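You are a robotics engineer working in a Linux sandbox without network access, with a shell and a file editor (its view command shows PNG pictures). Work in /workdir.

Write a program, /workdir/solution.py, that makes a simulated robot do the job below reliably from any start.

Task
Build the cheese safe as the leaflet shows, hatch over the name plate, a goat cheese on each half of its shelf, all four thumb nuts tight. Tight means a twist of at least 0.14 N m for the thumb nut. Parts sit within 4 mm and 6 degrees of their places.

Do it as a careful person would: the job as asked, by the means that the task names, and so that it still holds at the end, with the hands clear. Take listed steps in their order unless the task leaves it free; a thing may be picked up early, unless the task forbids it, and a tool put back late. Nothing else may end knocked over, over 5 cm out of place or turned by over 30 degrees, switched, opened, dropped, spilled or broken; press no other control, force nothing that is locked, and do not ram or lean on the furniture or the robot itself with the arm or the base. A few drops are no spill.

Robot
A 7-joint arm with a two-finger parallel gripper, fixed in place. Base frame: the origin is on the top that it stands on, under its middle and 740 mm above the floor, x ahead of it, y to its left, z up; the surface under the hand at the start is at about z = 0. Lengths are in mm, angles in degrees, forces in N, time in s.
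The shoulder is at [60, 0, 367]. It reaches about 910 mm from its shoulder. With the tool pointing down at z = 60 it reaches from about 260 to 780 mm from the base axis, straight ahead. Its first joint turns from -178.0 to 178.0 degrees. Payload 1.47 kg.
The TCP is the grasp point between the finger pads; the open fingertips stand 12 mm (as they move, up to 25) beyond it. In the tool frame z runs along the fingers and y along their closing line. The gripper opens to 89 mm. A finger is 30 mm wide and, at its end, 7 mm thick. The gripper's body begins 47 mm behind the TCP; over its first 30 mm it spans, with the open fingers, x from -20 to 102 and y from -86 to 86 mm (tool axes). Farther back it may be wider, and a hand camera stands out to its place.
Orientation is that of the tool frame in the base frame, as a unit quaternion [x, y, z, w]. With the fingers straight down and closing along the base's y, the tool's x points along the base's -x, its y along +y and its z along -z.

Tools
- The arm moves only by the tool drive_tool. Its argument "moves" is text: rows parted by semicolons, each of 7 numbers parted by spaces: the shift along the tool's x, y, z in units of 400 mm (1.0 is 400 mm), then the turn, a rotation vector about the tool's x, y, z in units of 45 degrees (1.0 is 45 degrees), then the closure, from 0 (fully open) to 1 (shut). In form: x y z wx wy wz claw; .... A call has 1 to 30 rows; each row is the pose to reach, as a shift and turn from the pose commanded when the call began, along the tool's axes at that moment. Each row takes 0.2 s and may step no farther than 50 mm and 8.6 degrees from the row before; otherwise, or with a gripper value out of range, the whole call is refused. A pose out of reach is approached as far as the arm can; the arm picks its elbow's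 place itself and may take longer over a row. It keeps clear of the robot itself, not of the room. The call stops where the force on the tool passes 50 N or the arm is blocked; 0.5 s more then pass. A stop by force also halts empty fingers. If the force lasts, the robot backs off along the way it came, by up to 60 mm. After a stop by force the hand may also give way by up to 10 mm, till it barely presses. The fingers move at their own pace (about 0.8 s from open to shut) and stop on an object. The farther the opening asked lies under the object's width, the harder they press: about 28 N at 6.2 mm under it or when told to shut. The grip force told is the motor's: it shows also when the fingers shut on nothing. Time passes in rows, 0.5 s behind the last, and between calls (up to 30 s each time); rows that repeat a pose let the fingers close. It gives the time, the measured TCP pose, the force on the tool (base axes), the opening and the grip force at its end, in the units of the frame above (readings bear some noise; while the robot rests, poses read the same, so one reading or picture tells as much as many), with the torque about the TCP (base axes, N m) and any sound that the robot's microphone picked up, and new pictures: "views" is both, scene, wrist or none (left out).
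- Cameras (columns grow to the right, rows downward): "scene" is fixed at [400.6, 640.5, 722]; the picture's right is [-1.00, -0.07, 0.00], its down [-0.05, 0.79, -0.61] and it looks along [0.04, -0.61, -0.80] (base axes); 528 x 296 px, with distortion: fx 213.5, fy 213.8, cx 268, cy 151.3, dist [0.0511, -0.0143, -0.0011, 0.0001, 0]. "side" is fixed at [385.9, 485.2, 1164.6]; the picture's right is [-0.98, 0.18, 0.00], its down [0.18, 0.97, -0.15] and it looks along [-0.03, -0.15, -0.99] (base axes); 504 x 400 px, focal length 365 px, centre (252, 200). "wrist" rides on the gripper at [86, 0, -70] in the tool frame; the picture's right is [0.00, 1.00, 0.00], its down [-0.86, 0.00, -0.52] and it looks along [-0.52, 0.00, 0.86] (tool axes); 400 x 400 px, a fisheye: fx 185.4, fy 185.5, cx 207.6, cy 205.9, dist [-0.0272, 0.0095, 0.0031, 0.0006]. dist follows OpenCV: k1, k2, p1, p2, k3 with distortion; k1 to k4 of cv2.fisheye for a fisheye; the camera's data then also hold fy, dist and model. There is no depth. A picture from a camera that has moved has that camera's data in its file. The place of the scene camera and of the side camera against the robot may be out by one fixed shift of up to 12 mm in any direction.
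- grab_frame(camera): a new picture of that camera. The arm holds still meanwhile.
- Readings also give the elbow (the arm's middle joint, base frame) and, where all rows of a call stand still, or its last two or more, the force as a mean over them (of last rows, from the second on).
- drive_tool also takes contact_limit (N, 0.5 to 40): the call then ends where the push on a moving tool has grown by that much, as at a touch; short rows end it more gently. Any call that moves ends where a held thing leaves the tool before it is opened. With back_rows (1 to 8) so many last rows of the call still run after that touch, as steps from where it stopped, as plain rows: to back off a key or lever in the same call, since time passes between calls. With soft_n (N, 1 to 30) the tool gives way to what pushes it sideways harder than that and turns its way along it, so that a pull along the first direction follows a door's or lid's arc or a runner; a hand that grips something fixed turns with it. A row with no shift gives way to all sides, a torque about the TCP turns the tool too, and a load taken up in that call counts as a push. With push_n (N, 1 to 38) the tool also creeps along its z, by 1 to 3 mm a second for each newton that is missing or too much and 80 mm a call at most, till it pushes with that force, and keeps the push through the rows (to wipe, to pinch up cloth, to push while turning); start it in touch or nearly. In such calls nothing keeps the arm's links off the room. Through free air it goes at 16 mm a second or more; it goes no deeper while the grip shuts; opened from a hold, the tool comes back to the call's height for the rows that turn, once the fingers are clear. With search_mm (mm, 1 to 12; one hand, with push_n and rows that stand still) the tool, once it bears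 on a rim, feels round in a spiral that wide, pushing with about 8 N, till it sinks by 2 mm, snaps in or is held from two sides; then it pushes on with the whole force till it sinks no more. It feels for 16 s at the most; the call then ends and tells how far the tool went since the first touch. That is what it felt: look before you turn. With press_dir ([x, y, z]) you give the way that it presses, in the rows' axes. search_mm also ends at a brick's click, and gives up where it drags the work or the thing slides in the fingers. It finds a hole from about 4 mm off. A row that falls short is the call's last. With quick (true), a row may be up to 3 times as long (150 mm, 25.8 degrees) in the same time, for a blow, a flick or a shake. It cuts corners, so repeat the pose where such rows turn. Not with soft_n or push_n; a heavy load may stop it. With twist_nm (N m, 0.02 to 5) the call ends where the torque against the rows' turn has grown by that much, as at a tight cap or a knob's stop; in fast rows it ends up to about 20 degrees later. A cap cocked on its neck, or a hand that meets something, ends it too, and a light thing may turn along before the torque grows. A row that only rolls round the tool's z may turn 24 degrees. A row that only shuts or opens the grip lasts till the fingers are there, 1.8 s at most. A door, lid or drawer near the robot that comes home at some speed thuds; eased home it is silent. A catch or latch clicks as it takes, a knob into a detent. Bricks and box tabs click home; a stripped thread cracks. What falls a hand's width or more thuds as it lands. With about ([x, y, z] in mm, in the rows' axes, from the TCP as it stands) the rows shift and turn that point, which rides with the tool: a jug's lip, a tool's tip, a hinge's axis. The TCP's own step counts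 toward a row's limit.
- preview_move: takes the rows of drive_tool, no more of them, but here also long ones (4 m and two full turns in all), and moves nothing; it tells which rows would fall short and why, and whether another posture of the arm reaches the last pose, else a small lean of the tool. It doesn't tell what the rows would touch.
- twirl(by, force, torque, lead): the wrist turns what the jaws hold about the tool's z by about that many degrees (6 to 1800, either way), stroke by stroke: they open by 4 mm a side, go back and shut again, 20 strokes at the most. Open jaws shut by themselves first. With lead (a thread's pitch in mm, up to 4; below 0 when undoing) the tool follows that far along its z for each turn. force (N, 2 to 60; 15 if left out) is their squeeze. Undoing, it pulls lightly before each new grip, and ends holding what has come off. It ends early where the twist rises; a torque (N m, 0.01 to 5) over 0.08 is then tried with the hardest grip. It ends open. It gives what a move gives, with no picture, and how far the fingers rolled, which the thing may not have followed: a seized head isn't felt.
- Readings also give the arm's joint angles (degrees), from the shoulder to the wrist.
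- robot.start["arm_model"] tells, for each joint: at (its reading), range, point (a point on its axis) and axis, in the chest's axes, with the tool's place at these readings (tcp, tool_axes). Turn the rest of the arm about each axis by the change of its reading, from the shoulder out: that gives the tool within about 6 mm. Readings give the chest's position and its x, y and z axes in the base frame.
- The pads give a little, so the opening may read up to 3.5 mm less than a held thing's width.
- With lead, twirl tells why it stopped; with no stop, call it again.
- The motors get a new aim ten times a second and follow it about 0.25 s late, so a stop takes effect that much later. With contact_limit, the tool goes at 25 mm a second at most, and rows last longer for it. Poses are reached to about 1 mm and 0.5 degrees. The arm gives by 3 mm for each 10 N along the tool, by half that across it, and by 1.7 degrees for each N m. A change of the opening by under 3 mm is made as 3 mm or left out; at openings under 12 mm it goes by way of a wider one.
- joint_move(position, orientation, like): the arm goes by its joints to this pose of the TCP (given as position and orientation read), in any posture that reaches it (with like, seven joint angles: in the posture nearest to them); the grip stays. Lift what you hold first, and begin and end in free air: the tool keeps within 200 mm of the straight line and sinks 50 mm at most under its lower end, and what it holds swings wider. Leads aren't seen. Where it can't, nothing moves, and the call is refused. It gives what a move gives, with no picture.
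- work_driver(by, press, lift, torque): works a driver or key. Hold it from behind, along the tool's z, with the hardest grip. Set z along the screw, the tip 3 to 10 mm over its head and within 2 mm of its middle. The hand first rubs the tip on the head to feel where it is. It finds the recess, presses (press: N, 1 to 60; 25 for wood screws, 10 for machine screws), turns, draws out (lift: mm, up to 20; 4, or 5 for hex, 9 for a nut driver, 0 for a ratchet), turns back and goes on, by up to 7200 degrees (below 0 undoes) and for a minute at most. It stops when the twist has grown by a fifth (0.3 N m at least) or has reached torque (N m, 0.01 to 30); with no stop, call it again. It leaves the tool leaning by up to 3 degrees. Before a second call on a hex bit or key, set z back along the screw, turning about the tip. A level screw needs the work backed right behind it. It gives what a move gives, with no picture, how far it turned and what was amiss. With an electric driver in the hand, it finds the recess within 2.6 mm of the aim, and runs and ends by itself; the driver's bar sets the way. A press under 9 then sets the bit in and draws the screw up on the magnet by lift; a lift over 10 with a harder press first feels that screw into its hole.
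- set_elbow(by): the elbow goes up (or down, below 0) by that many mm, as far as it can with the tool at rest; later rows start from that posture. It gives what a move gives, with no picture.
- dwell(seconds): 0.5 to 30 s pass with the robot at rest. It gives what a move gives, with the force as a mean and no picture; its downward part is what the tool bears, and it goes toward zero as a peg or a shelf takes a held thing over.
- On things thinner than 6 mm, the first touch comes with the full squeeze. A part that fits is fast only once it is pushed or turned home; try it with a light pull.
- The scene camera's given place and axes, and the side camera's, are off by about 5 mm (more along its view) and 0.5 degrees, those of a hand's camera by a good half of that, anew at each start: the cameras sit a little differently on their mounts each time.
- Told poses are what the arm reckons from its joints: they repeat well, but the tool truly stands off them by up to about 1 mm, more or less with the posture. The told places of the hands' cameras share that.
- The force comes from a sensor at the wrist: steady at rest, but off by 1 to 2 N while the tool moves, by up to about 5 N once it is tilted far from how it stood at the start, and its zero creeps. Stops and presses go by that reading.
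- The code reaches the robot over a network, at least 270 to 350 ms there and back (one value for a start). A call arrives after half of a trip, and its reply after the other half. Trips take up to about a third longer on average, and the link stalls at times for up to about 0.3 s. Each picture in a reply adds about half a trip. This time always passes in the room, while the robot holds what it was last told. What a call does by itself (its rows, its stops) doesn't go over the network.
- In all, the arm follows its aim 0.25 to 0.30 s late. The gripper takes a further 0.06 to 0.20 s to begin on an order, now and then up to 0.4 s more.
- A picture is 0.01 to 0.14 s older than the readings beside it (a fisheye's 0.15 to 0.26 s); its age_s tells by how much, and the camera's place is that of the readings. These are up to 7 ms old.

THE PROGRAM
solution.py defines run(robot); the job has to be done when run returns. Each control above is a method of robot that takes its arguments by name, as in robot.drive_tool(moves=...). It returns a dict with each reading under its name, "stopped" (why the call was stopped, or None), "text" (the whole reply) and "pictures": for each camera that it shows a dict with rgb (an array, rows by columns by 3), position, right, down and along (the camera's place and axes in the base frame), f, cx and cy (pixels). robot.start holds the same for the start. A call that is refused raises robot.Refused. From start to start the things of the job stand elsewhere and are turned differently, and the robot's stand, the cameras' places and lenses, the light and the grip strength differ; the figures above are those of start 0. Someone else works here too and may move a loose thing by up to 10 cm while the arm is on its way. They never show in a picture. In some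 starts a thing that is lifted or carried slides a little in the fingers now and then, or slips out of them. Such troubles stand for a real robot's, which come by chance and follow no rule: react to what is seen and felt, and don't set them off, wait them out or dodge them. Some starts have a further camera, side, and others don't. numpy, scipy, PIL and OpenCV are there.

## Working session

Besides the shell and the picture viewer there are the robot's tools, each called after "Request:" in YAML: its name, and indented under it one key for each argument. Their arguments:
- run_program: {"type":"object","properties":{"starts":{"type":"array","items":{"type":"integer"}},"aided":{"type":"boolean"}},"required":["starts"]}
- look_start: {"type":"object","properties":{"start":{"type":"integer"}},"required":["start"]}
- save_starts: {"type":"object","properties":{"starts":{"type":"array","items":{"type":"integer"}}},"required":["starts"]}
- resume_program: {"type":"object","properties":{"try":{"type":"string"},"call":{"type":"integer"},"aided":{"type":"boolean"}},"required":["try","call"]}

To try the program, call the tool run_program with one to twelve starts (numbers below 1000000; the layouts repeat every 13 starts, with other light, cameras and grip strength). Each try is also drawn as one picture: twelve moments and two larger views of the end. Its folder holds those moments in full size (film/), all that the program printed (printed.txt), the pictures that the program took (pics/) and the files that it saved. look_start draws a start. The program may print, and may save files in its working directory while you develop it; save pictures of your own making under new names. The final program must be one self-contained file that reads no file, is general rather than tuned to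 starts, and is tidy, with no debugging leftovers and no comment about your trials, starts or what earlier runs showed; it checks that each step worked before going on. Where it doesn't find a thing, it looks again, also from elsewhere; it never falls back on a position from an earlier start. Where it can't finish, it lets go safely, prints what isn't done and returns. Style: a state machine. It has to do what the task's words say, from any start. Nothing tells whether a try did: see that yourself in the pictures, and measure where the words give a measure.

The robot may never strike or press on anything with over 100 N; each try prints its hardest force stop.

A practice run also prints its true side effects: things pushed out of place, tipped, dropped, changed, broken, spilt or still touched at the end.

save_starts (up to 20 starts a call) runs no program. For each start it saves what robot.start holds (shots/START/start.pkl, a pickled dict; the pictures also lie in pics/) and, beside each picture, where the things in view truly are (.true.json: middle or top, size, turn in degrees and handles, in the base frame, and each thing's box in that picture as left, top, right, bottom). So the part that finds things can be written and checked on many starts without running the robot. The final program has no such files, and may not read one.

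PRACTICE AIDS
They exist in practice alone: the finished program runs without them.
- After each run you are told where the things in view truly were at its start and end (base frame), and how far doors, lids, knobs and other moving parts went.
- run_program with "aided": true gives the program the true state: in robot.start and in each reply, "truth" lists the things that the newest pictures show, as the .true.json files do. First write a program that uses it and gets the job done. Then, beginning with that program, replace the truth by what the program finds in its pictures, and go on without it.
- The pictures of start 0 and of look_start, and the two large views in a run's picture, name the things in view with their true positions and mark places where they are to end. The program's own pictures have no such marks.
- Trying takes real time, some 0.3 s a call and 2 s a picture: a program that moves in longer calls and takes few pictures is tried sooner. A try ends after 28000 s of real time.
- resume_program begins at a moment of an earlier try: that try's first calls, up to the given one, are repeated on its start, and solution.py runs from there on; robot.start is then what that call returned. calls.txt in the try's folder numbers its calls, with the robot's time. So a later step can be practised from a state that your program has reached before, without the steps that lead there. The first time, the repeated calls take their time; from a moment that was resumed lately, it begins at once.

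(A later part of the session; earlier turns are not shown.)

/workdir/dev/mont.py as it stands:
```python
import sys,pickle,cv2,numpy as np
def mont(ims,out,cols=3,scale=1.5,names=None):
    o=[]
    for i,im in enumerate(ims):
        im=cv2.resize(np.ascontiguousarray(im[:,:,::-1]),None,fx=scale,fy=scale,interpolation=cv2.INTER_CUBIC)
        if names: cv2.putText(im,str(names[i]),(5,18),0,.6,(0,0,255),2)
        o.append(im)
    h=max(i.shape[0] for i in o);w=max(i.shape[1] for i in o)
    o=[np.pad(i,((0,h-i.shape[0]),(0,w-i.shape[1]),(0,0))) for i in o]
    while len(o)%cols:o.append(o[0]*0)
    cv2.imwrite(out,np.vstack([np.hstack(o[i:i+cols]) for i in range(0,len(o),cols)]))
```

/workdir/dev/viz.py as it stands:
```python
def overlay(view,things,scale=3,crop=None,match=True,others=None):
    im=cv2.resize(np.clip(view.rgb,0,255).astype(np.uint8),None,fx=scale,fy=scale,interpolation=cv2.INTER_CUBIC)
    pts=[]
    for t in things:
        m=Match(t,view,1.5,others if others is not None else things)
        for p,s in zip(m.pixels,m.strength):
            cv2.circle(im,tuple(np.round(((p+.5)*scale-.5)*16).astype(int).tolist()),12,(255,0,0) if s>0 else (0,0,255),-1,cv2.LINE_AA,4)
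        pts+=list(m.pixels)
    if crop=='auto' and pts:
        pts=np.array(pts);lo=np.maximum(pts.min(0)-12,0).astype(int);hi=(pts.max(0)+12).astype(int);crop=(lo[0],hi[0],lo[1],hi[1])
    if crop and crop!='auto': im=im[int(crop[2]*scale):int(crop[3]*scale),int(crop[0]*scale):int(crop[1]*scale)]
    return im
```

```bash
cd /workdir; grep -n "" runs/032_start120/trace.txt | sed -n '/CHOOSE/,$p' | cut -c1-200 | awk 'NR>0' | tail -230 | head -240
```

```text
68:  [184] in hand 0.76 (-1.24 -0.02 -0.53 0.14 -0.58 0.22) 30 (0.76 0.52 0.76 0.6 0.43 0.62 0.36 0.36 0.46)
69:  [184] carrier 0.81 (-0.37 0.18 -0.21 -0.04 0.01 0.18)
70:  [186] in hand 0.81 (-1.27 -0.03 -0.57 0.31 -0.66 0.34) 30 (0.81 0.47 0.81 0.59 0.47 0.42 0.4 0.65 0.58)
71:  [186] carrier 0.83 (0.13 0.18 0.21 0.02 0.03 -0.05)
72:INSERT call 187 t 328 cpu 84
73:  [212] rest True 0.4 (-0.1 -0.6 5.2)
74:  [212] seat True height 0.4 (-1.1 0.64 0 0.04 0.04 0) (-0.1 -0.6 5.2)
75:RELEASE call 213 t 362 cpu 84
76:CHECK call 215 t 366 cpu 84
77:  [216] grooves (1.92 1 0 -0.81)
78:  [216] placed post 0.81 (0.1 -0.36 0.26 -0.11 -0.08 0.18)
79:CHOOSE call 216 t 366 cpu 84
80:LOCATE call 216 t 366 cpu 87
81:  [221] refind post 0.76 (161.6 526.9 72.1) (0.8 0.7)
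82:  [221] grooves (1.71 1.7 -2.14 -2.38)
83:  [221] plan post back right post cost 2.6 (0 0 135 0 180 0) (295 -146 20)
84:GRASP call 221 t 378 cpu 89
85:  [225] last look 0.89 (0.4 0.5)
86:  [228] grip 30 27.3 (-0.1 -0.1 -0.1 0 -0.01 0)
87:CARRY call 230 t 400 cpu 89
88:  [233] in hand 0.79 (-0.34 -0.06 0.02 0.16 0.22 0.4) 30 (0.79 0.79 0.79 0.5 0.42 0.47 0.21 0.59 0.46)
89:  [233] carrier 0.76 (-0.73 0.11 0.02 0.01 0.02 0.21)
90:  [235] in hand 0.79 (-0.5 -0.07 0.11 0.43 0.25 0.11) 30 (0.79 0.79 0.79 0.47 0.32 0.53 0.27 0.59 0.51)
91:  [235] carrier 0.77 (0.07 0.42 0.46 0.04 0.06 -0.03)
92:INSERT call 236 t 411 cpu 90
93:  [261] rest True 0.1 (-0.1 2.9 4.5)
94:  [261] seat True height 0.1 (0.88 -0.31 -0.02 -0.07 -0.03 0) (-0.1 2.9 4.5)
95:RELEASE call 262 t 445 cpu 90
96:CHECK call 264 t 449 cpu 90
97:  [265] grooves (0 1 -1.52 -0.62)
98:  [265] placed post 0.82 (-0.35 -0.16 -0.06 -0.06 0.17 0.42)
99:CHOOSE call 265 t 449 cpu 90
100:LOCATE call 265 t 449 cpu 97
101:  [272] refind post 0.82 (24.3 321.3 14.7) (1.2 0.3)
102:  [272] plan post None cost 2.7 (17.67 -0 55.64 -0 -110 0) (-20 440 0)
103:GRASP call 272 t 466 cpu 105
104:  [277] last look 0.71 (0.8 1)
105:  [280] grip 30 28.3 (-0.3 -0.2 0.1 0.04 -0.03 0.01)
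106:CARRY call 282 t 500 cpu 105
107:  [286] in hand 0.65 (-1.67 0.42 0.12 -0.13 0.98 -0.41) 30 (0.42 0.65 0.37 0.32 0.46 0.34 0.27 0.4 0.28)
108:  [288] in hand 0.65 (-1.69 0.2 0.05 -0.05 0.99 -0.31) 30 (0.65 0.38 0.4 0.61 0.27 0.38 0.3 0.32 0.52)
109:INSERT call 289 t 518 cpu 106
110:  [299] rest True -0.8 (0.4 -0 3.1)
111:  [299] seat True height -0.8 (-0.03 -0.01 -0 -0 0 0) (0.4 -0 3.1)
112:RELEASE call 300 t 530 cpu 106
113:CHOOSE call 302 t 535 cpu 106
114:LOCATE call 302 t 535 cpu 108
115:  [308] refind post 0.79 (-19.6 440.2 72.4) (0.7 0.3)
116:  [308] grooves (1.27 2.47 -2.16 -1.72)
117:  [308] plan post front right post cost 5.3 (0 0 135 110.4 110.4 -29.58) (210 -57 20)
118:GRASP call 308 t 545 cpu 110
119:  [312] last look 0.9 (0.8 0.3)
120:  [315] grip 30 27.9 (0.4 -0.1 0 -0.04 0.05 -0.03)
121:CARRY call 317 t 568 cpu 110
122:  [321] in hand 0.78 (-1.23 -0.07 0.5 0.12 3.29 -0.33) 30 (0.74 0.78 0.73 0.56 0.57 0.57 0.36 0.74 0.38)
123:  [321] carrier 0.81 (0.26 -0.45 0.18 0.03 -0.14 0.17)
124:  [323] in hand 0.81 (-2.04 -0.19 0.66 0.22 1.39 -0.27) 30 (0.81 0.57 0.71 0.48 0.41 0.49 0.33 0.71 0.25)
125:  [323] carrier 0.79 (-0.21 0.04 0.03 0.03 -0.04 0.03)
126:INSERT call 324 t 580 cpu 111
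127:  [350] rest True 0.2 (0.1 0 3)
128:  [350] seat True height 0.2 (-1.65 -1.36 -0.54 0.6 0.2 0) (0.1 0 3)
129:RELEASE call 351 t 616 cpu 111
130:CHECK call 353 t 620 cpu 111
131:  [354] grooves (1 2.05 -0.85 0)
132:  [354] placed post 0.82 (-0.34 -0.02 0.13 -0.05 0.1 -0.72)
133:CHOOSE call 354 t 620 cpu 111
134:LOCATE call 354 t 620 cpu 113
135:  [360] refind rack 0.86 (290.6 367.2 13.4) (0.7 0.2)
136:  [360] plan short screen lower left screen cost 2.5 (-14 0 76 0 180 0) (381 24 24)
137:GRASP call 360 t 631 cpu 115
138:  [364] last look 0.91 (0.7 0.5)
139:  [367] grip 7.9 27.9 (0.1 0.1 0 0.02 0.01 0.01)
140:CARRY call 369 t 655 cpu 116
141:  [371] carrier 0.81 (-0.33 0.69 -0.18 -0 0.19 -0.49)
142:  [373] carrier 0.81 (-0.13 0.42 0.29 -0.08 0.14 0.01)
143:GAUGE call 374 t 662 cpu 116
144:  [422] gauge (0.97 -0 0.09 0 -0.89 0)
145:INSERT call 422 t 719 cpu 116
146:  [469] rest True 2.2 (-2.6 -2.2 10.3)
147:  [469] seat True height 2.2 (1.48 0.07 -0.03 0 -0 -0) (-2.6 -2.2 10.3)
148:RELEASE call 470 t 777 cpu 116
149:CHECK call 472 t 781 cpu 116
150:  [473] placed short screen 0.82 (-0.27 0.38 0.15 0.59 -0.07 0.11)
151:CHOOSE call 473 t 781 cpu 117
152:LOCATE call 473 t 781 cpu 119
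153:  [477] refind rack 0.89 (290.7 367.2 13.5) (0.1 0.1)
154:  [477] plan short screen lower right screen cost 6.1 (-14 0 76 0 180 0) (253 -102 25)
155:GRASP call 477 t 789 cpu 121
156:  [481] last look 0.89 (0.1 0.2)
157:  [484] grip 7.9 28.2 (0.1 0.2 0.3 -0.02 0.04 0)
158:CARRY call 486 t 813 cpu 122
159:  [489] carrier 0.8 (-0.02 -0.06 0.46 0.12 -0.07 0.13)
160:  [491] carrier 0.81 (0.22 0.03 -0.63 0.01 0.01 -0.08)
161:GAUGE call 492 t 823 cpu 122
162:  [541] gauge (-0.41 0 0.99 -0 0.38 -0)
163:INSERT call 541 t 881 cpu 122
164:  [588] rest True 2.4 (-0.1 -0.7 10.1)
165:  [588] seat True height 2.4 (1.62 -0.32 0.2 0.02 -0.96 0) (-0.1 -0.7 10.1)
166:RELEASE call 589 t 938 cpu 123
167:CHECK call 591 t 942 cpu 123
168:  [592] placed short screen 0.83 (0.04 1.07 0.67 0.68 -0.01 0.23)
169:CHOOSE call 592 t 942 cpu 123
170:LOCATE call 592 t 942 cpu 125
171:  [600] refind rack 0.9 (291 367.4 13.7) (0.4 0.2)
172:  [600] plan long screen lower back screen cost 3.1 (-42 0 76 0 180 0) (361 -84 25)
173:GRASP call 600 t 959 cpu 127
174:  [604] last look 0.91 (0.1 0.1)
175:  [607] grip 7.9 27.9 (0 0 -0.2 0.01 -0.02 0.01)
176:  [609] stopped drive_tool stopped in row 6: the held thing left the tool; the commanded pose is now the measured one
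177:grasp: stopped in row 6: the held thing left the tool; the commanded pose is now the measured one
178:RECOVER call 609 t 980 cpu 127
179:SEEK call 612 t 988 cpu 127
180:  [619] refind rack 0.81 (290.7 367.4 13.9) (0.3 0.1)
181:CHOOSE call 619 t 999 cpu 128
182:LOCATE call 619 t 999 cpu 130
183:  [625] refind rack 0.76 (290.7 367.3 14) (0.1 0.1)
184:  [625] plan long screen lower back screen cost 3.1 (-42 0 76 0 180 0) (361 -84 25)
185:GRASP call 625 t 1011 cpu 132
186:  [629] last look 0.84 (0.6 0.7)
187:  [632] grip 7.9 28.2 (0.1 0.4 0.8 -0.08 0.03 0)
188:CARRY call 634 t 1035 cpu 133
189:  [637] carrier 0.83 (-0.58 -0.29 -0.24 0.11 0.02 -0.04)
190:  [639] carrier 0.81 (0.66 0.54 0.01 0.06 0.01 -0.07)
191:GAUGE call 640 t 1044 cpu 133
192:gauge: the panel does not touch where it should
193:RECOVER call 697 t 1110 cpu 133
194:CARRY call 700 t 1116 cpu 133
195:  [702] carrier 0.81 (-0.26 0.1 0.14 0.02 -0.03 0.02)
196:  [704] carrier 0.81 (0.11 -0.06 -0.05 0.07 -0 -0.02)
197:GAUGE call 705 t 1122 cpu 134
198:gauge: the panel does not touch where it should
199:RECOVER call 762 t 1187 cpu 134
200:PARK call 765 t 1193 cpu 134
201:CARRY call 765 t 1193 cpu 134
202:INSERT call 773 t 1209 cpu 135
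203:  [817] rest False -9 (1.3 -1.3 6.9)
204:  [817] seat False height -9.0 (7.12 -0.72 6.77 -0.08 -8.16 -0.09) (1.3 -1.3 6.9)
205:insert: the long screen does not go in
206:RECOVER call 817 t 1257 cpu 135
207:CARRY call 820 t 1265 cpu 135
208:INSERT call 825 t 1274 cpu 135
209:  [869] rest False -11.5 (-0.5 -1.2 6.6)
210:  [869] seat False height -11.5 (4.75 0.02 4.47 0.02 -5.61 -0.03) (-0.5 -1.2 6.6)
211:insert: the long screen does not go in
212:RECOVER call 869 t 1322 cpu 135
213:CARRY call 872 t 1330 cpu 135
214:INSERT call 877 t 1338 cpu 135
215:  [921] rest False -9.9 (-1 -0.1 5.9)
216:  [921] seat False height -9.9 (7.05 -0.26 6.22 -0.07 -7.58 -0.05) (-1 -0.1 5.9)
217:insert: the long screen does not go in
218:RECOVER call 921 t 1386 cpu 135
219:PARK call 924 t 1394 cpu 135
220:CARRY call 924 t 1394 cpu 136
221:INSERT call 929 t 1403 cpu 136
222:  [973] rest False -12.2 (-1.3 -0.7 5.2)
223:  [973] seat False height -12.2 (4.73 -0.23 4.19 0.02 -5.29 -0.07) (-1.3 -0.7 5.2)
224:insert: the long screen does not go in
225:RECOVER call 973 t 1451 cpu 136
226:CARRY call 976 t 1459 cpu 136
227:INSERT call 981 t 1467 cpu 136
228:  [1025] rest False -12.8 (0.7 -0.8 6.8)
229:  [1025] seat False height -12.8 (3.46 -0.2 3.11 0 -3.99 -0.03) (0.7 -0.8 6.8)
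230:insert: the long screen does not go in
231:RECOVER call 1025 t 1515 cpu 136
232:CARRY call 1028 t 1523 cpu 136
233:INSERT call 1033 t 1531 cpu 136
234:  [1077] rest False -14.3 (-0.1 -0.5 5.7)
235:  [1077] seat False height -14.3 (2.24 -0.59 1.97 -0.39 -2.58 -0.01) (-0.1 -0.5 5.7)
236:insert: the long screen does not go in
237:RECOVER call 1077 t 1579 cpu 137
238:PARK call 1080 t 1587 cpu 137
239:CARRY call 1080 t 1587 cpu 137
240:INSERT call 1085 t 1596 cpu 137
241:  [1129] rest False -16 (-1.1 -0.2 3.2)
242:  [1129] seat False height -16.0 (1.23 -0.05 1.03 -0.12 -1.38 -0) (-1.1 -0.2 3.2)
243:insert: the long screen does not go in
244:RECOVER call 1129 t 1644 cpu 137
245:CARRY call 1132 t 1652 cpu 137
246:INSERT call 1137 t 1660 cpu 137
247:  [1181] rest False -16 (-0.4 0.1 3.2)
248:  [1181] seat False height -16.0 (1.4 -0.32 1 -0.27 -1.34 -0.02) (-0.4 0.1 3.2)
249:insert: the long screen does not go in
250:RECOVER call 1181 t 1708 cpu 137
251:CARRY call 1184 t 1716 cpu 137
252:INSERT call 1189 t 1724 cpu 138
253:  [1233] rest False -16 (-0.3 -0.4 4.4)
254:  [1233] seat False height -16.0 (0.73 -0.19 0.67 -0.25 -0.9 -0) (-0.3 -0.4 4.4)
255:insert: the long screen does not go in
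256:RECOVER call 1233 t 1772 cpu 138
257:PARK call 1236 t 1780 cpu 138
258:CARRY call 1236 t 1780 cpu 138
259:INSERT call 1241 t 1788 cpu 138
260:  [1285] rest False -16.6 (-0.8 -0.5 3.9)
261:  [1285] seat False height -16.6 (0.37 0.39 0.19 0.2 -0.25 0) (-0.8 -0.5 3.9)
262:insert: the long screen does not go in
263:RECOVER call 1285 t 1836 cpu 138
264:CARRY call 1288 t 1844 cpu 138
265:INSERT call 1293 t 1852 cpu 138
266:  [1337] rest False -16.9 (-0.7 -0.3 3.7)
267:  [1337] seat False height -16.9 (-0 -0 0 0.03 -0 -0) (-0.7 -0.3 3.7)
268:insert: the long screen does not go in
269:RECOVER call 1337 t 1900 cpu 138
270:CARRY call 1340 t 1909 cpu 138
271:INSERT call 1345 t 1916 cpu 139
272:  [1389] rest False -16.7 (-1.5 0 3.7)
273:  [1389] seat False height -16.7 (0.07 -0.03 0.14 -0.03 -0.19 -0) (-1.5 0 3.7)
274:insert: the long screen does not go in
275:RECOVER call 1389 t 1965 cpu 139
276:PARK call 1392 t 1973 cpu 139
277:CARRY call 1392 t 1973 cpu 139
278:INSERT call 1397 t 1981 cpu 139
279:  [1441] rest False -17.4 (-0.1 0.3 1.8)
280:  [1441] seat False height -17.4 (0.01 -0 0.04 0 -0.05 -0) (-0.1 0.3 1.8)
281:insert: the long screen does not go in
282:RECOVER call 1441 t 2029 cpu 139
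283:CARRY call 1444 t 2037 cpu 139
284:INSERT call 1449 t 2045 cpu 139
285:  [1493] rest False -17.3 (0.6 -0 2.4)
286:  [1493] seat False height -17.3 (0.05 0.01 0.01 -0.03 -0.02 -0) (0.6 -0 2.4)
287:insert: the long screen does not go in
288:RECOVER call 1493 t 2094 cpu 140
289:CARRY call 1496 t 2102 cpu 140
290:INSERT call 1501 t 2110 cpu 140
291:  [1545] rest False -16.5 (0.3 -0.6 3)
292:  [1545] seat False height -16.5 (0.47 0.24 0.57 0.15 -0.77 0) (0.3 -0.6 3)
293:insert: the long screen does not go in
294:RECOVER call 1545 t 2158 cpu 140
295:PARK call 1548 t 2166 cpu 140
296:RETIRE call 1548 t 2166 cpu 140
297:not done: lower back screen, shelf, left cheese, right cheese, upper back screen, upper left screen, upper right screen, roof, front left nut, front right nut, back right nut, back left nut, hatch
```

```bash
cd /workdir; cat dev/pic.py; cat dev/lg.py; python dev/lg.py 032_start120 604 700 | cut -c1-190 | head -110
```

```text
exec(open('/workdir/dev/common.py').read())
tag=glob.glob('/workdir/runs/%s/tag_*'%sys.argv[1])[0].split('tag_')[1];I=picture_index(tag);C=[min(I,key=lambda k:abs(k-int(c))) for c in sys.argv[4:]]
mont([cv2.imread(I[c])[:,:,::-1] for c in C],'/workdir/v/a.png',int(sys.argv[2]),float(sys.argv[3]),C)
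import sys,pickle,numpy as np
from scipy.spatial.transform import Rotation as R
L=pickle.load(open('/workdir/runs/%s/log.pkl'%sys.argv[1],'rb'))[0];a,b=int(sys.argv[2]),int(sys.argv[3]);k=int(sys.argv[4]) if len(sys.argv)>4 else 1
z=None
for c,n,kw,d in L:
    if a<=c<=b and isinstance(d,dict) and 'position' in d:
        r=R.from_quat(d['orientation']);w=np.r_[d['force'],d['wrist_torque']]
        if z is None: z=w;p0=np.array(d['position']);r0=r;x=r.apply([1,0,0]);yaw=R.from_euler('z',-np.arctan2(x[1],x[0]));print('at',p0,w)
        f=lambda v,m='%.1f':' '.join(m%x for x in v)
        if (c-a)%k==0: print(c,n[0]+str(kw.get('moves','').count(';')+1),f(yaw.apply(d['position']-p0)),'|',f(yaw.apply((r*r0.inv()).as_rotvec(degrees=True))),'|F',f(yaw.apply((w-z)[:3])),'M',f(yaw.apply((w-z)[3:]),'%.2f'),d['opening'],(d['stopped'] or '')[:30])
at [296.7 425.7 117.4] [-0.5   1.3  -0.1  -0.24 -0.09  0.02]
605 d1 0.0 0.0 0.0 | 0.0 0.0 0.0 |F 0.0 0.0 0.0 M 0.00 0.00 0.00 22.1 
606 d9 0.1 0.2 -35.4 | 0.0 0.0 0.0 |F 0.0 -0.3 0.1 M 0.06 -0.00 0.00 22.1 
607 d1 -0.1 -0.0 -35.7 | 0.0 0.0 0.0 |F 0.0 -0.3 -0.1 M 0.06 -0.02 0.01 7.9 
608 d1 -0.1 0.1 -35.7 | 0.0 0.0 0.0 |F -0.1 -0.3 0.0 M 0.05 0.04 0.01 7.9 
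609 d20 0.1 0.2 18.5 | -0.0 -0.1 0.0 |F 0.5 -0.7 -0.2 M 0.11 0.07 0.00 0.0 stopped in row 6: the held thi
610 d1 -0.0 0.1 18.4 | 0.0 0.0 0.0 |F -0.1 -0.2 -0.3 M 0.06 -0.02 0.00 0.0 
611 d1 0.1 0.2 18.3 | 0.0 0.0 0.0 |F 0.0 -0.1 -0.4 M 0.04 -0.02 0.00 22.1 
612 d21 0.3 0.2 158.7 | -0.0 -0.1 0.0 |F -0.2 -0.5 -0.7 M 0.08 -0.04 0.00 22.1 
613 j1 -42.4 -0.5 87.3 | 0.5 -0.1 -10.5 |F 0.3 -0.1 -0.4 M 0.05 0.05 0.00 22.1 
615 j1 -42.9 -0.4 87.4 | 0.3 -0.2 -100.7 |F -0.0 -0.6 0.0 M 0.12 0.02 0.00 22.1 
617 j1 -42.6 -0.6 87.3 | 0.3 0.1 -10.7 |F 0.4 -0.0 -0.1 M 0.04 0.06 0.01 22.1 
618 j1 -42.4 -0.5 87.3 | 0.1 0.2 79.4 |F -0.1 -0.4 -0.1 M 0.09 -0.02 0.00 22.1 
620 j1 -42.1 0.3 31.5 | -0.1 0.4 109.5 |F 0.2 -0.1 -0.1 M 0.01 0.03 0.01 22.1 
622 j1 1.2 -1.8 94.3 | 0.7 -10.1 42.6 |F 0.1 0.0 0.1 M 0.03 0.01 -0.02 22.1 
623 j1 36.8 -10.6 165.3 | 12.2 -16.8 -23.4 |F 0.0 -0.4 -0.2 M 0.09 -0.01 -0.03 22.1 
624 j1 -42.4 0.5 31.5 | 0.3 0.1 -70.5 |F 0.4 -0.2 -0.1 M 0.04 0.05 0.01 22.1 
626 d1 -42.4 0.5 31.7 | 0.4 0.2 -70.4 |F 0.3 -0.4 -0.3 M 0.07 0.04 0.00 22.1 
627 j1 0.3 1.0 125.1 | 0.3 -0.2 0.3 |F -0.3 -0.2 -0.4 M 0.05 -0.05 0.01 22.1 
628 d13 0.5 0.7 5.0 | 0.2 -0.1 0.1 |F 0.4 -0.3 0.1 M 0.06 0.05 0.01 22.1 
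630 d1 0.6 0.0 0.6 | 0.2 -0.1 0.1 |F 0.2 -0.1 -0.1 M 0.03 0.02 0.01 22.1 
631 d9 0.7 0.1 -34.8 | 0.3 -0.2 0.1 |F 0.2 -0.5 -0.1 M 0.10 0.02 0.00 22.1 
632 d1 0.7 0.1 -34.5 | 0.3 0.1 -0.0 |F 0.6 -0.2 0.7 M 0.06 0.10 0.00 7.9 
633 d1 0.7 0.1 -34.6 | 0.2 0.3 -0.0 |F 0.6 -0.2 0.8 M 0.06 0.10 0.01 7.9 
634 d20 1.1 0.9 165.0 | 0.3 0.1 -0.0 |F 0.2 -0.2 -0.3 M 0.05 0.02 0.01 7.9 
635 j1 -58.2 -275.5 184.4 | 0.0 0.4 1.6 |F -0.1 -0.4 -0.5 M 0.07 -0.03 0.01 7.9 
636 j1 -242.3 -426.1 183.7 | 0.3 0.1 3.2 |F 0.4 -0.2 -0.4 M 0.05 0.05 -0.01 7.9 
638 d4 -239.8 -425.4 157.2 | 0.3 0.1 3.2 |F -0.1 -0.2 -0.5 M 0.05 -0.03 0.01 7.9 
640 d1 -241.0 -425.3 156.7 | -0.2 0.2 3.2 |F 0.2 -0.1 -0.4 M 0.04 0.00 0.01 7.9 
641 d1 -241.0 -425.3 156.9 | -0.2 0.2 3.2 |F -0.0 -0.4 -0.5 M 0.08 -0.03 0.01 7.9 
642 d2 -240.2 -436.0 156.6 | -0.2 0.2 3.2 |F -0.2 -0.4 -0.4 M 0.07 -0.04 0.01 7.9 
643 d4 -259.0 -436.9 160.2 | -0.1 -6.1 3.1 |F -0.2 0.1 -0.3 M -0.00 -0.04 -0.03 7.9 
644 d1 -259.9 -436.9 160.0 | -0.0 -6.0 3.1 |F 0.1 0.2 -0.2 M -0.00 0.01 -0.02 7.9 
645 d1 -259.8 -437.3 158.6 | -0.0 -6.0 3.1 |F -0.1 -0.2 -0.2 M 0.05 -0.04 -0.01 7.9 
646 d1 -259.7 -437.3 157.4 | -0.0 -6.0 3.1 |F 0.1 -0.2 -0.4 M 0.06 -0.01 0.00 7.9 
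647 d1 -259.7 -437.1 156.3 | -0.0 -6.0 3.1 |F 0.1 -0.3 -0.2 M 0.08 -0.00 -0.01 7.9 
648 d1 -259.6 -437.5 154.0 | -0.0 -6.0 3.1 |F 0.2 -0.3 -0.3 M 0.06 0.00 -0.02 7.9 
649 d1 -259.5 -437.4 152.9 | -0.0 -6.0 3.1 |F -0.0 0.1 -0.4 M 0.00 -0.01 -0.02 7.9 
650 d1 -259.6 -437.3 151.9 | -0.0 -6.0 3.1 |F 0.1 -0.5 -0.2 M 0.08 0.01 -0.01 7.9 
651 d1 -259.5 -437.4 150.8 | -0.0 -6.0 3.1 |F 0.0 -0.1 -0.4 M 0.03 -0.01 -0.02 7.9 
652 d1 -259.5 -437.3 149.9 | -0.0 -6.0 3.1 |F 0.1 0.0 -0.3 M 0.02 0.02 -0.02 7.9 
653 d1 -259.5 -437.3 148.7 | -0.0 -6.0 3.1 |F -0.1 -0.2 -0.7 M 0.03 -0.04 -0.01 7.9 
654 d1 -259.4 -437.5 146.3 | -0.0 -6.0 3.1 |F 0.2 -0.1 -0.3 M 0.04 0.02 -0.01 7.9 
655 d1 -259.5 -437.3 145.3 | -0.0 -6.0 3.1 |F 0.0 0.0 -0.2 M 0.02 -0.01 -0.02 7.9 
656 d1 -259.5 -437.4 144.3 | -0.0 -6.0 3.1 |F 0.4 -0.5 -0.3 M 0.09 0.06 -0.01 7.9 
657 d1 -259.4 -437.5 143.0 | -0.0 -6.0 3.1 |F 0.4 -0.2 -0.5 M 0.05 0.03 -0.01 7.9 
658 d1 -259.6 -437.2 142.0 | -0.0 -6.0 3.1 |F 0.5 -0.4 -0.4 M 0.07 0.06 -0.02 7.9 
659 d1 -259.4 -437.7 139.8 | -0.0 -6.0 3.1 |F 0.2 -0.4 -0.2 M 0.08 0.01 -0.02 7.9 
660 d1 -259.4 -437.5 138.5 | -0.0 -6.0 3.1 |F 0.3 -0.3 -0.2 M 0.06 0.04 -0.02 7.9 
661 d1 -259.3 -437.6 137.5 | -0.0 -6.0 3.1 |F 0.5 -0.4 -0.7 M 0.07 0.05 -0.01 7.9 
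662 d1 -259.4 -437.4 136.2 | -0.0 -6.0 3.1 |F -0.1 -0.2 -0.3 M 0.05 -0.02 0.00 7.9 
663 d1 -259.5 -437.5 135.5 | -0.1 -5.9 3.1 |F 0.3 -0.4 0.1 M 0.08 0.08 0.00 7.9 
664 d1 -258.4 -437.8 135.0 | -0.1 -5.6 3.1 |F -0.1 -0.1 2.4 M 0.11 0.28 -0.05 7.9 
665 d5 -259.1 -437.1 163.8 | -0.0 -6.0 3.1 |F 0.5 -0.5 -0.5 M 0.12 0.04 -0.02 7.9 
666 d7 -222.7 -435.8 150.3 | -0.3 5.6 3.1 |F 0.2 -0.1 -0.6 M 0.03 0.03 0.02 7.9 
667 d1 -222.5 -435.8 150.3 | -0.3 5.6 3.1 |F 0.2 -0.1 -0.4 M 0.03 0.03 0.02 7.9 
668 d1 -222.5 -436.0 149.2 | -0.3 5.6 3.1 |F 0.4 -0.5 -0.6 M 0.07 0.06 0.01 7.9 
669 d1 -222.5 -435.7 148.2 | -0.3 5.6 3.1 |F 0.1 -0.5 -0.5 M 0.10 0.01 0.01 7.9 
670 d1 -222.5 -435.7 147.2 | -0.3 5.6 3.1 |F -0.1 0.1 -0.3 M 0.00 -0.01 0.02 7.9 
671 d1 -222.4 -435.7 145.6 | -0.3 5.6 3.1 |F -0.1 -0.3 -0.4 M 0.07 -0.03 0.02 7.9 
672 d1 -222.8 -435.4 143.9 | -0.3 5.6 3.1 |F 0.2 -0.4 -0.4 M 0.09 0.03 0.02 7.9 
673 d1 -222.8 -435.4 142.9 | -0.3 5.6 3.1 |F -0.4 -0.2 -0.3 M 0.04 -0.06 0.01 7.9 
674 d1 -222.8 -435.6 141.7 | -0.3 5.6 3.1 |F 0.2 -0.1 -0.5 M 0.04 0.00 0.02 7.9 
675 d1 -222.7 -435.4 140.5 | -0.3 5.6 3.1 |F -0.2 -0.4 -0.4 M 0.06 -0.02 0.02 7.9 
676 d1 -222.7 -435.3 139.2 | -0.3 5.6 3.1 |F 0.1 -0.2 -0.5 M 0.06 0.00 0.02 7.9 
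677 d1 -222.7 -435.4 137.3 | -0.3 5.6 3.1 |F 0.2 -0.2 -0.4 M 0.07 0.03 0.02 7.9 
678 d1 -222.7 -435.3 136.0 | -0.3 5.6 3.1 |F 0.0 -0.3 -0.8 M 0.06 -0.01 0.03 7.9 
679 d1 -222.6 -435.3 134.8 | -0.3 5.6 3.1 |F 0.2 -0.1 -0.2 M 0.02 0.02 0.02 7.9 
680 d1 -222.8 -435.2 133.9 | -0.3 5.6 3.1 |F -0.2 -0.4 -0.4 M 0.07 -0.04 0.02 7.9 
681 d1 -222.7 -435.0 132.7 | -0.3 5.6 3.1 |F -0.3 -0.3 -0.5 M 0.06 -0.04 0.02 7.9 
682 d1 -222.9 -435.1 131.2 | -0.3 5.6 3.1 |F -0.1 -0.4 -0.4 M 0.08 -0.03 0.02 7.9 
683 d1 -223.4 -435.5 130.1 | -0.3 5.5 3.1 |F 0.0 -0.1 -0.4 M 0.04 -0.00 0.03 7.9 
684 d1 -223.3 -435.7 127.9 | -0.3 5.6 3.1 |F -0.1 0.1 -0.6 M 0.00 -0.03 0.03 7.9 
685 d1 -223.4 -435.6 126.8 | -0.3 5.6 3.1 |F 0.1 -0.2 -0.3 M 0.05 0.01 0.02 7.9 
686 d1 -223.4 -435.9 125.9 | -0.3 5.6 3.1 |F 0.1 -0.2 0.0 M 0.04 0.00 0.03 7.9 
687 d1 -223.3 -435.4 124.5 | -0.3 5.6 3.1 |F 0.0 -0.1 -0.3 M 0.04 -0.01 0.03 7.9 
688 d1 -223.4 -435.5 123.3 | -0.3 5.6 3.1 |F 0.2 -0.3 -0.6 M 0.06 0.03 0.02 7.9 
689 d1 -223.4 -435.5 122.4 | -0.3 5.6 3.1 |F -0.1 -0.4 -0.1 M 0.07 -0.04 0.02 7.9 
690 d1 -223.4 -435.5 120.9 | -0.3 5.6 3.1 |F 0.2 -0.5 -0.3 M 0.08 0.02 0.03 7.9 
691 d1 -223.1 -435.9 118.8 | -0.3 5.6 3.1 |F -0.0 -0.4 -0.3 M 0.07 -0.01 0.03 7.9 
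692 d1 -223.4 -435.6 117.6 | -0.3 5.6 3.1 |F -0.1 -0.4 -0.2 M 0.08 -0.02 0.03 7.9 
693 d1 -223.3 -435.7 116.7 | -0.3 5.6 3.1 |F 0.3 -0.6 -0.3 M 0.10 0.04 0.04 7.9 
694 d1 -223.4 -435.5 115.4 | -0.3 5.6 3.1 |F 0.2 -0.3 -0.2 M 0.04 0.02 0.03 7.9 
695 d1 -223.1 -435.4 114.3 | -0.3 5.6 3.1 |F 0.1 -0.5 -0.4 M 0.09 0.01 0.01 7.9 
696 d1 -223.2 -435.5 113.2 | -0.3 5.6 3.1 |F 0.0 -0.3 -0.3 M 0.05 -0.00 0.02 7.9 
697 d1 -223.2 -435.5 111.0 | -0.3 5.6 3.1 |F 0.5 -0.4 -0.1 M 0.07 0.06 0.03 7.9 
698 d1 -223.1 -435.6 111.2 | -0.3 5.6 3.1 |F 0.1 -0.6 -0.3 M 0.10 0.01 0.02 7.9 
699 d8 -223.6 -435.8 119.3 | -0.3 5.6 3.1 |F 0.3 -0.4 -0.6 M 0.07 0.05 0.02 7.9 
700 d9 -223.8 -435.2 179.5 | -0.3 5.6 3.1 |F -0.1 -0.1 -0.4 M 0.02 -0.02 0.02 7.9 
```

```bash
cd /workdir; python dev/pic.py 032_start120 3 1.3 604 619 625 629 637 639; cat dev/common.py
```

```text
import sys,pickle,glob,json,time; sys.path.insert(0,'/workdir/dev')
from mont import mont
import os
for f in sorted(glob.glob('/workdir/src/*.py'))+['/workdir/dev/viz.py','/workdir/dev/hook.py']: exec(compile(open(f).read(),f,'exec'))
np.set_printoptions(precision=2,suppress=True,linewidth=160)
def survey(n):
    f=glob.glob(f'/workdir/runs/00[67]_start{n}/log.pkl')[0]; L=[l for l in pickle.load(open(f,'rb')) if l['name'][0]=='s']
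    mount=np.eye(4); T={}
    for l in L:
        for t in l['truth']: T[(t['name'],tuple(t['centre']))]=t
    return [View(l['cam'],l['opening'],mount) for l in L],list(T.values())
def state(run,call):
    fs=sorted(glob.glob('/workdir/runs/%s/st/*.pkl'%run),key=lambda f:(int(os.path.basename(f).split('_')[0]),os.path.getmtime(f)))
    return load_state([f for f in fs if int(os.path.basename(f).split('_')[0])<=call][-1])[0]
def pic(run,call,mount):
    tag=glob.glob('/workdir/runs/%s/tag_*'%run)[0].split('tag_')[1];op=pickle.load(open('/workdir/runs/%s/log.pkl'%run,'rb'))[1]
    call=min(picture_index(tag),key=lambda k:abs(k-call));return View(find_picture((tag,call)),op[call],mount)

def why(pl,g,place,K,O=None):
    O=O or Obstacles(K);tool=place@g.tool;th=Thing(g.shape,place)
    if tool[2,2]>.1: return 'up'
    def blame(T,op):
        if lowest(T,op)<LEAST_ROOM: return 'table'
        return min(K+[STAND],key=lambda k:hand_at(T,op).distance(k.skin).min()).shape.name[:5]
    if O.hand_room(tool,g.opening)<LEAST_ROOM: return blame(tool,g.opening)
    if hand_at(tool,g.opening).distance(th.skin).min()<1.5: return 'self'
    backs=[[shift(*d*BACK_OFF*i/3)@tool for i in range(4)] for d in (-tool[:3,2],Z)]
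    backs=[b for b in backs if all(O.hand_room(T,g.opening)>LEAST_ROOM and hand_at(T,g.opening).distance(th.skin).min()>1.5 for T in b)]
    if not backs: return 'back'
    lift=pl._lift(tool,g,O)
    if not lift: return 'lift'
    P=pl.arm.postures(tool)
    if not P: return 'ik'
    o='arm'
    for q in P:
        if O.arm_room(pl.arm.balls(q)[0][0],tool,g.opening)<ARM_ROOM: continue
        if not pl.leave(q,lift,O,g.width,g): o='loaded';continue
        if not any(pl.leave(q,b,O,g.opening,left=th) for b in backs): o='empty';continue
        return 'ok'
    return o
def plan_view(K,c,half=260,px=520,extra=()):
    im=np.full((px,px,3),255,np.uint8);s=px/2/half
    P=np.vstack([k.skin for k in K+[STAND]]);P=P[np.argsort(P[:,2])]
    col=cv2.applyColorMap(np.clip(P[:,2]*1.3,0,255).astype(np.uint8)[:,None],cv2.COLORMAP_JET)[:,0,::-1]
    def uv(p): return (int((p[0]-c[0])*s+px/2),int(px/2-(p[1]-c[1])*s))
    for p,k in zip(P,col): cv2.circle(im,uv(p),1,k.tolist(),-1)
    for E in extra:
        for p in E: cv2.circle(im,uv(p),1,(0,0,0),-1)
    return im
def first(run,name,k=0):
    fs=sorted(glob.glob('/workdir/runs/%s/st/*_%s.pkl'%(run,name)),key=lambda f:int(os.path.basename(f).split('_')[0]))
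    return load_state(fs[k])[0]
```

View /workdir/v/a.png

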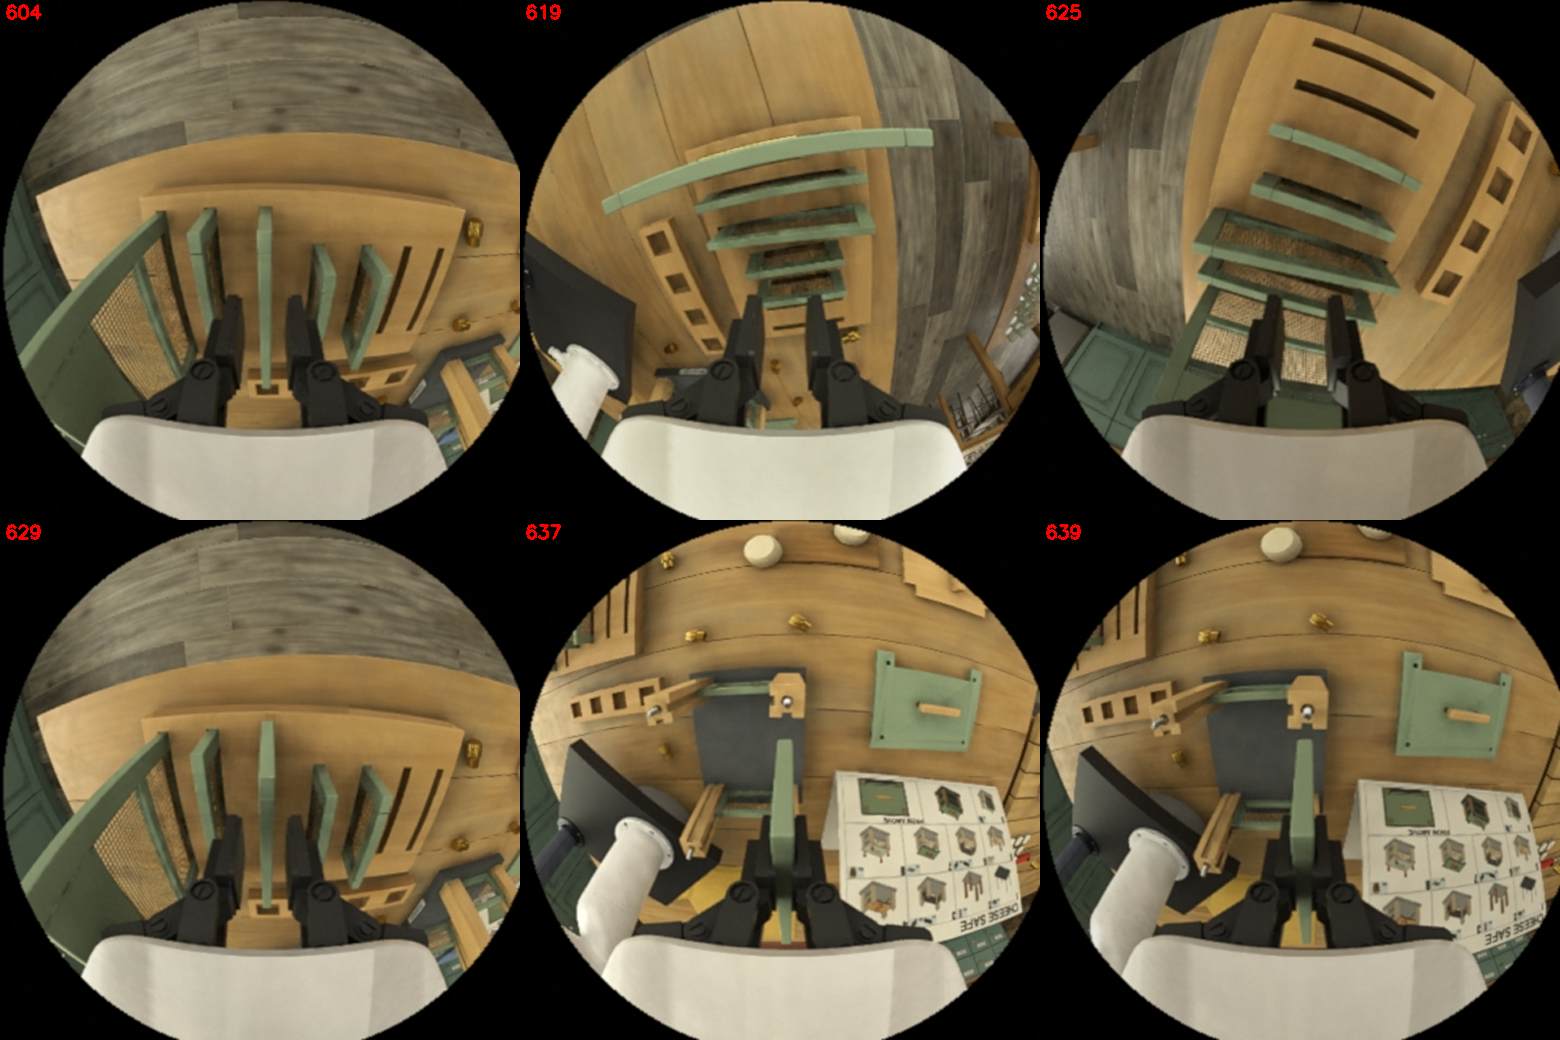

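```bash
cd /workdir; cat src/i_room.py; grep -n "SEATED\|MEASURED\|^SEEN\|RACK_TOP\|SLOT_FLOOR" src/*.py | cut -c1-200
```

```text
# ---------------------------------------------------------------- what stands where

FIXTURES = (BASE, ROOF, SHELF, RACK, TRAY, LEAFLET, BOARD)
SMALL_PARTS = {POST: 4, CHEESE: 2, NUT: 4}
# the least support with which a thing counts as seen from close by
SEEN = {BASE: 0.4, RACK: 0.35, ROOF: 0.4, SHELF: 0.4, POST: 0.5, CHEESE: 0.5, NUT: 0.55, LONG_SCREEN: 0.35, SHORT_SCREEN: 0.35, HATCH: 0.35}


class Room:
    """The things that are known, and leads to small parts that still want a close look."""

    def __init__(self):
        self.things, self.leads, self.maps = [], [], None
        self.covers = []  # the things that hide the table in the maps

    def all(self, shape):
        return [thing for thing in self.things if thing.shape is shape]

    def one(self, shape):
        return next(iter(self.all(shape)), None)

    def besides(self, thing):
        return [other for other in self.things if other is not thing and other.carrier is not thing]

    def put(self, thing, T):
        """Moves a thing and what it carries."""
        motion = T @ inverse(thing.pose)
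        for part in with_riders(thing, self.things):
            part.pose = motion @ part.pose

    def find_fixtures(self, views):
        maps = Maps(views, (200, 0), 860, 4)
        for shape in FIXTURES:
            if not self.one(shape):
                found = [(score + fit(thing, nearest_views(views, thing.middle, 6), self.things, (6, 4, 3, 2)) + maps.paint_score(thing), thing)
                         for score, thing in search(shape, maps, self.things, 6)]
                score, thing = max(found, key=lambda pair: pair[0], default=(0, None))
                note('fixture', shape.name, [round(pair[0], 2) for pair in found], thing and thing.pose[:2, 3])
                if score > 0.7:
                    self.things.append(thing)
                    self.things += [Thing(panel, thing.pose @ rack_seat(x), thing) for x, panel in zip(RACK_SLOTS, RACKED) if shape is RACK]

    def find_leads(self, views):
        """Notes where the small parts that are still missing may be, the likeliest first."""
        middles = np.array([thing.middle[:2] for thing in self.things if thing.shape is not LEAFLET])
        low, high = middles.min(0), middles.max(0)
        self.maps, self.leads = Maps(views, (low + high) / 2, (high - low).max() / 2 + 280, 2.5), []
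        self.covers = [Thing(thing.shape, thing.pose) for thing in self.things if thing.shape in (ROOF, SHELF) and not thing.carrier]
        for shape, count in SMALL_PARTS.items():
            if len(self.all(shape)) < count:
                found = [(self._promise(thing, score, views), thing) for score, thing in search(shape, self.maps, [STAND] + self.things, 10)]
                leads = []
                for _, thing in sorted(found, key=lambda pair: -pair[0]):
                    if len(leads) < count + 3 and not any(collide(thing, lead) for lead in leads):
                        leads.append(thing)
                note('leads', shape.name, [(round(score, 2), thing.middle.round()) for score, thing in found if thing in leads])
                self.leads += leads

    def _promise(self, thing, score, views):
        """How likely a thing is that the maps suggest with that score. Its pose is bettered on the way."""
        if thing.shape is CHEESE:
            return score * (0.2 + self.maps.colour_at('wood', 0, thing.middle + oval(40, 40, 0)).mean())
        return 0.2 * min(score, 1) + self._best(thing, [thing.pose], nearest_views(views, thing.middle, 5 if thing.shape is POST else 3))

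    def next_lead(self):
        """The likeliest place of a missing part where no known thing is."""
        self.leads = [lead for lead in self.leads if len(self.all(lead.shape)) < SMALL_PARTS[lead.shape]
                      and not any(collide(lead, thing) for thing in self.things)]
        return self.leads.pop(0) if self.leads else None

    def _best(self, thing, guesses, views):
        """Moves the thing to the best fit among the guessed poses and their variants. Returns its support."""
        fits = []
        for guess in guesses:
            for T in variants(Thing(thing.shape, guess)):
                self.put(thing, T)
                fits.append((settle(thing, views, self.things), thing.pose))
        score, T = max(fits, key=lambda pair: pair[0])
        self.put(thing, T)
        return score

    def refind(self, thing, views):
        """Measures a thing in close views, where it was or else near by. Returns whether they show it."""
        if thing.carrier:
            seen = self.refind(thing.carrier, views) and fit(thing, views, self.things, (3, 2, 1.5), SEATED, thing.pose) > SEEN[thing.shape]
        else:
            seen = self._refind_loose(thing, views)
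        if seen and thing.shape is POST and upright(thing):
            thing.pose = turned_to_grooves(thing, views, self.besides(thing))
        if seen and thing.shape is NUT and upright(thing) and not thing.carrier:
            thing.pose = turned_to_bore(thing, views)
        return seen

    def _refind_loose(self, thing, views):
        known, others = thing.pose, self.besides(thing)
        score = self._best(thing, [known], views)
        if score < SEEN[thing.shape] + 0.2:
            there, was = thing.pose, Thing(thing.shape, known)
            taken = [STAND] + others + [lead for lead in self.leads if not collide(lead, was)]
            guesses = [found.pose for _, found in search(thing.shape, Maps(views, was.middle, 150 + thing.shape.radius, 2.5), taken, 3)
                       if np.linalg.norm(found.middle - was.middle) < 170]
            if thing.shape is BASE:
                guesses = [T if T[:3, 0] @ known[:3, 0] > 0 else T @ turn(Z, 180) for T in guesses]
            elsewhere = self._best(thing, guesses, views) if guesses else 0
            if elsewhere > max(score, SEEN[thing.shape]) + 0.08 * (np.linalg.norm(thing.middle - was.middle) > 15):
                score = elsewhere
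            else:
                self.put(thing, there)
        note('refind', thing.shape.name, round(score, 2), thing.middle.round(1), np.round(apart(known, thing.pose), 1))
        if score < SEEN[thing.shape]:
            self.put(thing, known)
        return score >= SEEN[thing.shape]

    def in_place(self, thing, views):
        """Whether the views show a part where it has been put, measured against what carries it."""
        fit(thing.carrier, views, self.things, (3, 2, 1.5), MEASURED)
        seen, loose = Thing(thing.shape, thing.pose), thing.shape is CHEESE
        score = fit(seen, views, self.besides(thing), (4, 3, 2, 1.5), ((6, 6, 2), (1, 1, 0.01)) if loose else ((2, 2, 3), (1, 1, 2)))
        if thing.shape is POST:
            seen.pose = turned_to_grooves(seen, views, self.besides(thing))
        distance, turning = apart(thing.pose, seen.pose)
        note('placed', thing.shape.name, round(score, 2), vp(inverse(thing.pose) @ seen.pose))
        if loose and score > SEEN[CHEESE]:
            thing.pose = seen.pose
        return score > SEEN[thing.shape] and distance < (12 if loose else 3) and turning < 4

    def _bare(self, points):
        return np.max([self.maps.colour_at('wood', 0, points)] + [cover.distance(points) < 25 for cover in self.covers], 0) > 0.4

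    def has_room(self, thing, T):
        """Whether a thing would stand free on the bare table at that pose."""
        skin = Thing(thing.shape, T).skin
        return (self._bare(skin * (1, 1, 0)).mean() > 0.95
                and all(other.distance(skin).min() > 12 for other in [STAND] + self.besides(thing)))

    def bare_spots(self, radius, thing):
        """Places on the table, within easy reach, where the survey showed nothing and no other thing stands."""
        grid = np.array(list(itertools.product(np.arange(-600.0, 1200, 20), np.arange(-900.0, 900, 20), [0])))
        table = cv2.morphologyEx(self._bare(grid).reshape(90, 90).astype(np.uint8), cv2.MORPH_CLOSE, np.ones((13, 13)))
        reach = np.linalg.norm(grid[:, :2] - SHOULDER[:2], axis=1)
        inland = 20 * cv2.distanceTransform(table, cv2.DIST_L2, 5).ravel()
        grid, reach, inland = (values[(reach > 230) & (reach < 700) & (inland > 0)] for values in (grid, reach, inland))
        around = grid[:, None] + np.vstack([oval(radius + 25, radius + 25, 0), oval(radius / 2, radius / 2, 0, 6)])
        bare = self._bare(around).all(1)
        room = np.min([other.distance(grid + (0, 0, z)) for other in [STAND] + self.besides(thing) for z in (4, 60)], 0) - radius
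        cost = np.abs(reach - 450) / 150 + np.clip(110 - room, 0, None) / 25 + np.linalg.norm(grid - thing.middle, axis=1) / 400
        if thing.shape is NUT:  # it rolls, so it is best kept away from the table's edge
            cost += np.clip(190 - inland, 0, None) / 45
        spots = []
        for i in np.argsort(cost):
            if bare[i] and room[i] > 12 and len(spots) < (12 if thing.shape is NUT else 8) and all(np.linalg.norm(grid[i] - spot) > 45 for spot in spots):
                spots.append(grid[i])
        return spots


def rack_seat(x):
    return flat(x, 0, 90, SLOT_FLOOR)


def name_plate_score(base, views, others):
    """How much more like a pale plate the middle of the base's -y side looks than that of its +y side."""
    plate = [(x, -86.5, z) for x in range(-28, 29, 7) for z in (12, 17)]
    slate = [(side * x, -86.5, 14) for side in (1, -1) for x in range(46, 80, 7)]
    scores = []
    for T in (base.pose, base.pose @ turn(Z, 180)):
        points, total, weights = apply(T, plate + slate), 0.0, 0.05
        for view in views:
            ray, pixels = view.eye - points.mean(0), view.project(points)
            on, beside = np.split(view.shows(pixels) & view.open_to(points, others), [len(plate)])
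            if unit(ray) @ T[:3, 1] < -0.3 and on.mean() > 0.5 and beside.mean() > 0.3:
                blue = np.split(view.sample(pixels)[:, 2] / view.light, [len(plate)])
                weight = (unit(ray) @ T[:3, 1] * 300 / np.linalg.norm(ray)) ** 2
                total, weights = total + weight * (blue[0][on].mean() - blue[1][beside].mean()), weights + weight
        scores.append(total / weights)
    note('facing', np.round(scores, 2))
    return scores[0] - scores[1]


src/c_parts.py:7:SLOT_FLOOR, RACK_TOP, TRAY_TOP = 6.0, 28.0, 20.0
src/c_parts.py:118:    s.box(-122, 122, -27, 27, 0, SLOT_FLOOR)
src/c_parts.py:132:    s = block_shape('rack', 138, 92, RACK_TOP)
src/c_parts.py:134:        s.loop(rectangle(x - THICK, x + THICK, panel.low[0], panel.high[0]), SLOT_FLOOR + panel.high[2], 8)
src/d_vision.py:238:MEASURED = ((2, 2, 0.7), (0.15, 0.15, 0.7))
src/d_vision.py:239:SEATED = ((1.5, 1, 0.5), (1, 0.3, 1))
src/e_find.py:115:    RACK: [(FULL_RACK, LEVEL, [RACK_TOP, 72, 180], 360, LEVEL)],
src/e_find.py:119:    POST: [(post_top_shape(), shift(z=z), [POST_HEIGHT + z], 90, LEVEL) for z in (0, SLOT_FLOOR, DECK)]
src/i_room.py:6:SEEN = {BASE: 0.4, RACK: 0.35, ROOF: 0.4, SHELF: 0.4, POST: 0.5, CHEESE: 0.5, NUT: 0.55, LONG_SCREEN: 0.35, SHORT_SCREEN: 0.35, HATCH: 0.35}
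src/i_room.py:85:            seen = self.refind(thing.carrier, views) and fit(thing, views, self.things, (3, 2, 1.5), SEATED, thing.pose) > SEEN[thing.shape]
src/i_room.py:116:        fit(thing.carrier, views, self.things, (3, 2, 1.5), MEASURED)
src/i_room.py:157:    return flat(x, 0, 90, SLOT_FLOOR)
src/k_build.py:143:        score = fit(carrier, [view], self.room.things + [load], reaches, MEASURED)
src/k_build.py:269:            return [[Goal(None, rack, rack_seat(RACK_SLOTS[-1]), mirror, RACK_TOP - SLOT_FLOOR) for mirror in shape.mirrors]]
src/k_build.py:416:        score = fit(goal.carrier, [arm.look()], self.room.things, (3, 2, 1.5, 1.5), MEASURED)
src/k_build.py:431:            fit(thing, [view] + self.views, self.room.things, (3, 2, 1.5), SEATED, thing.pose)
```

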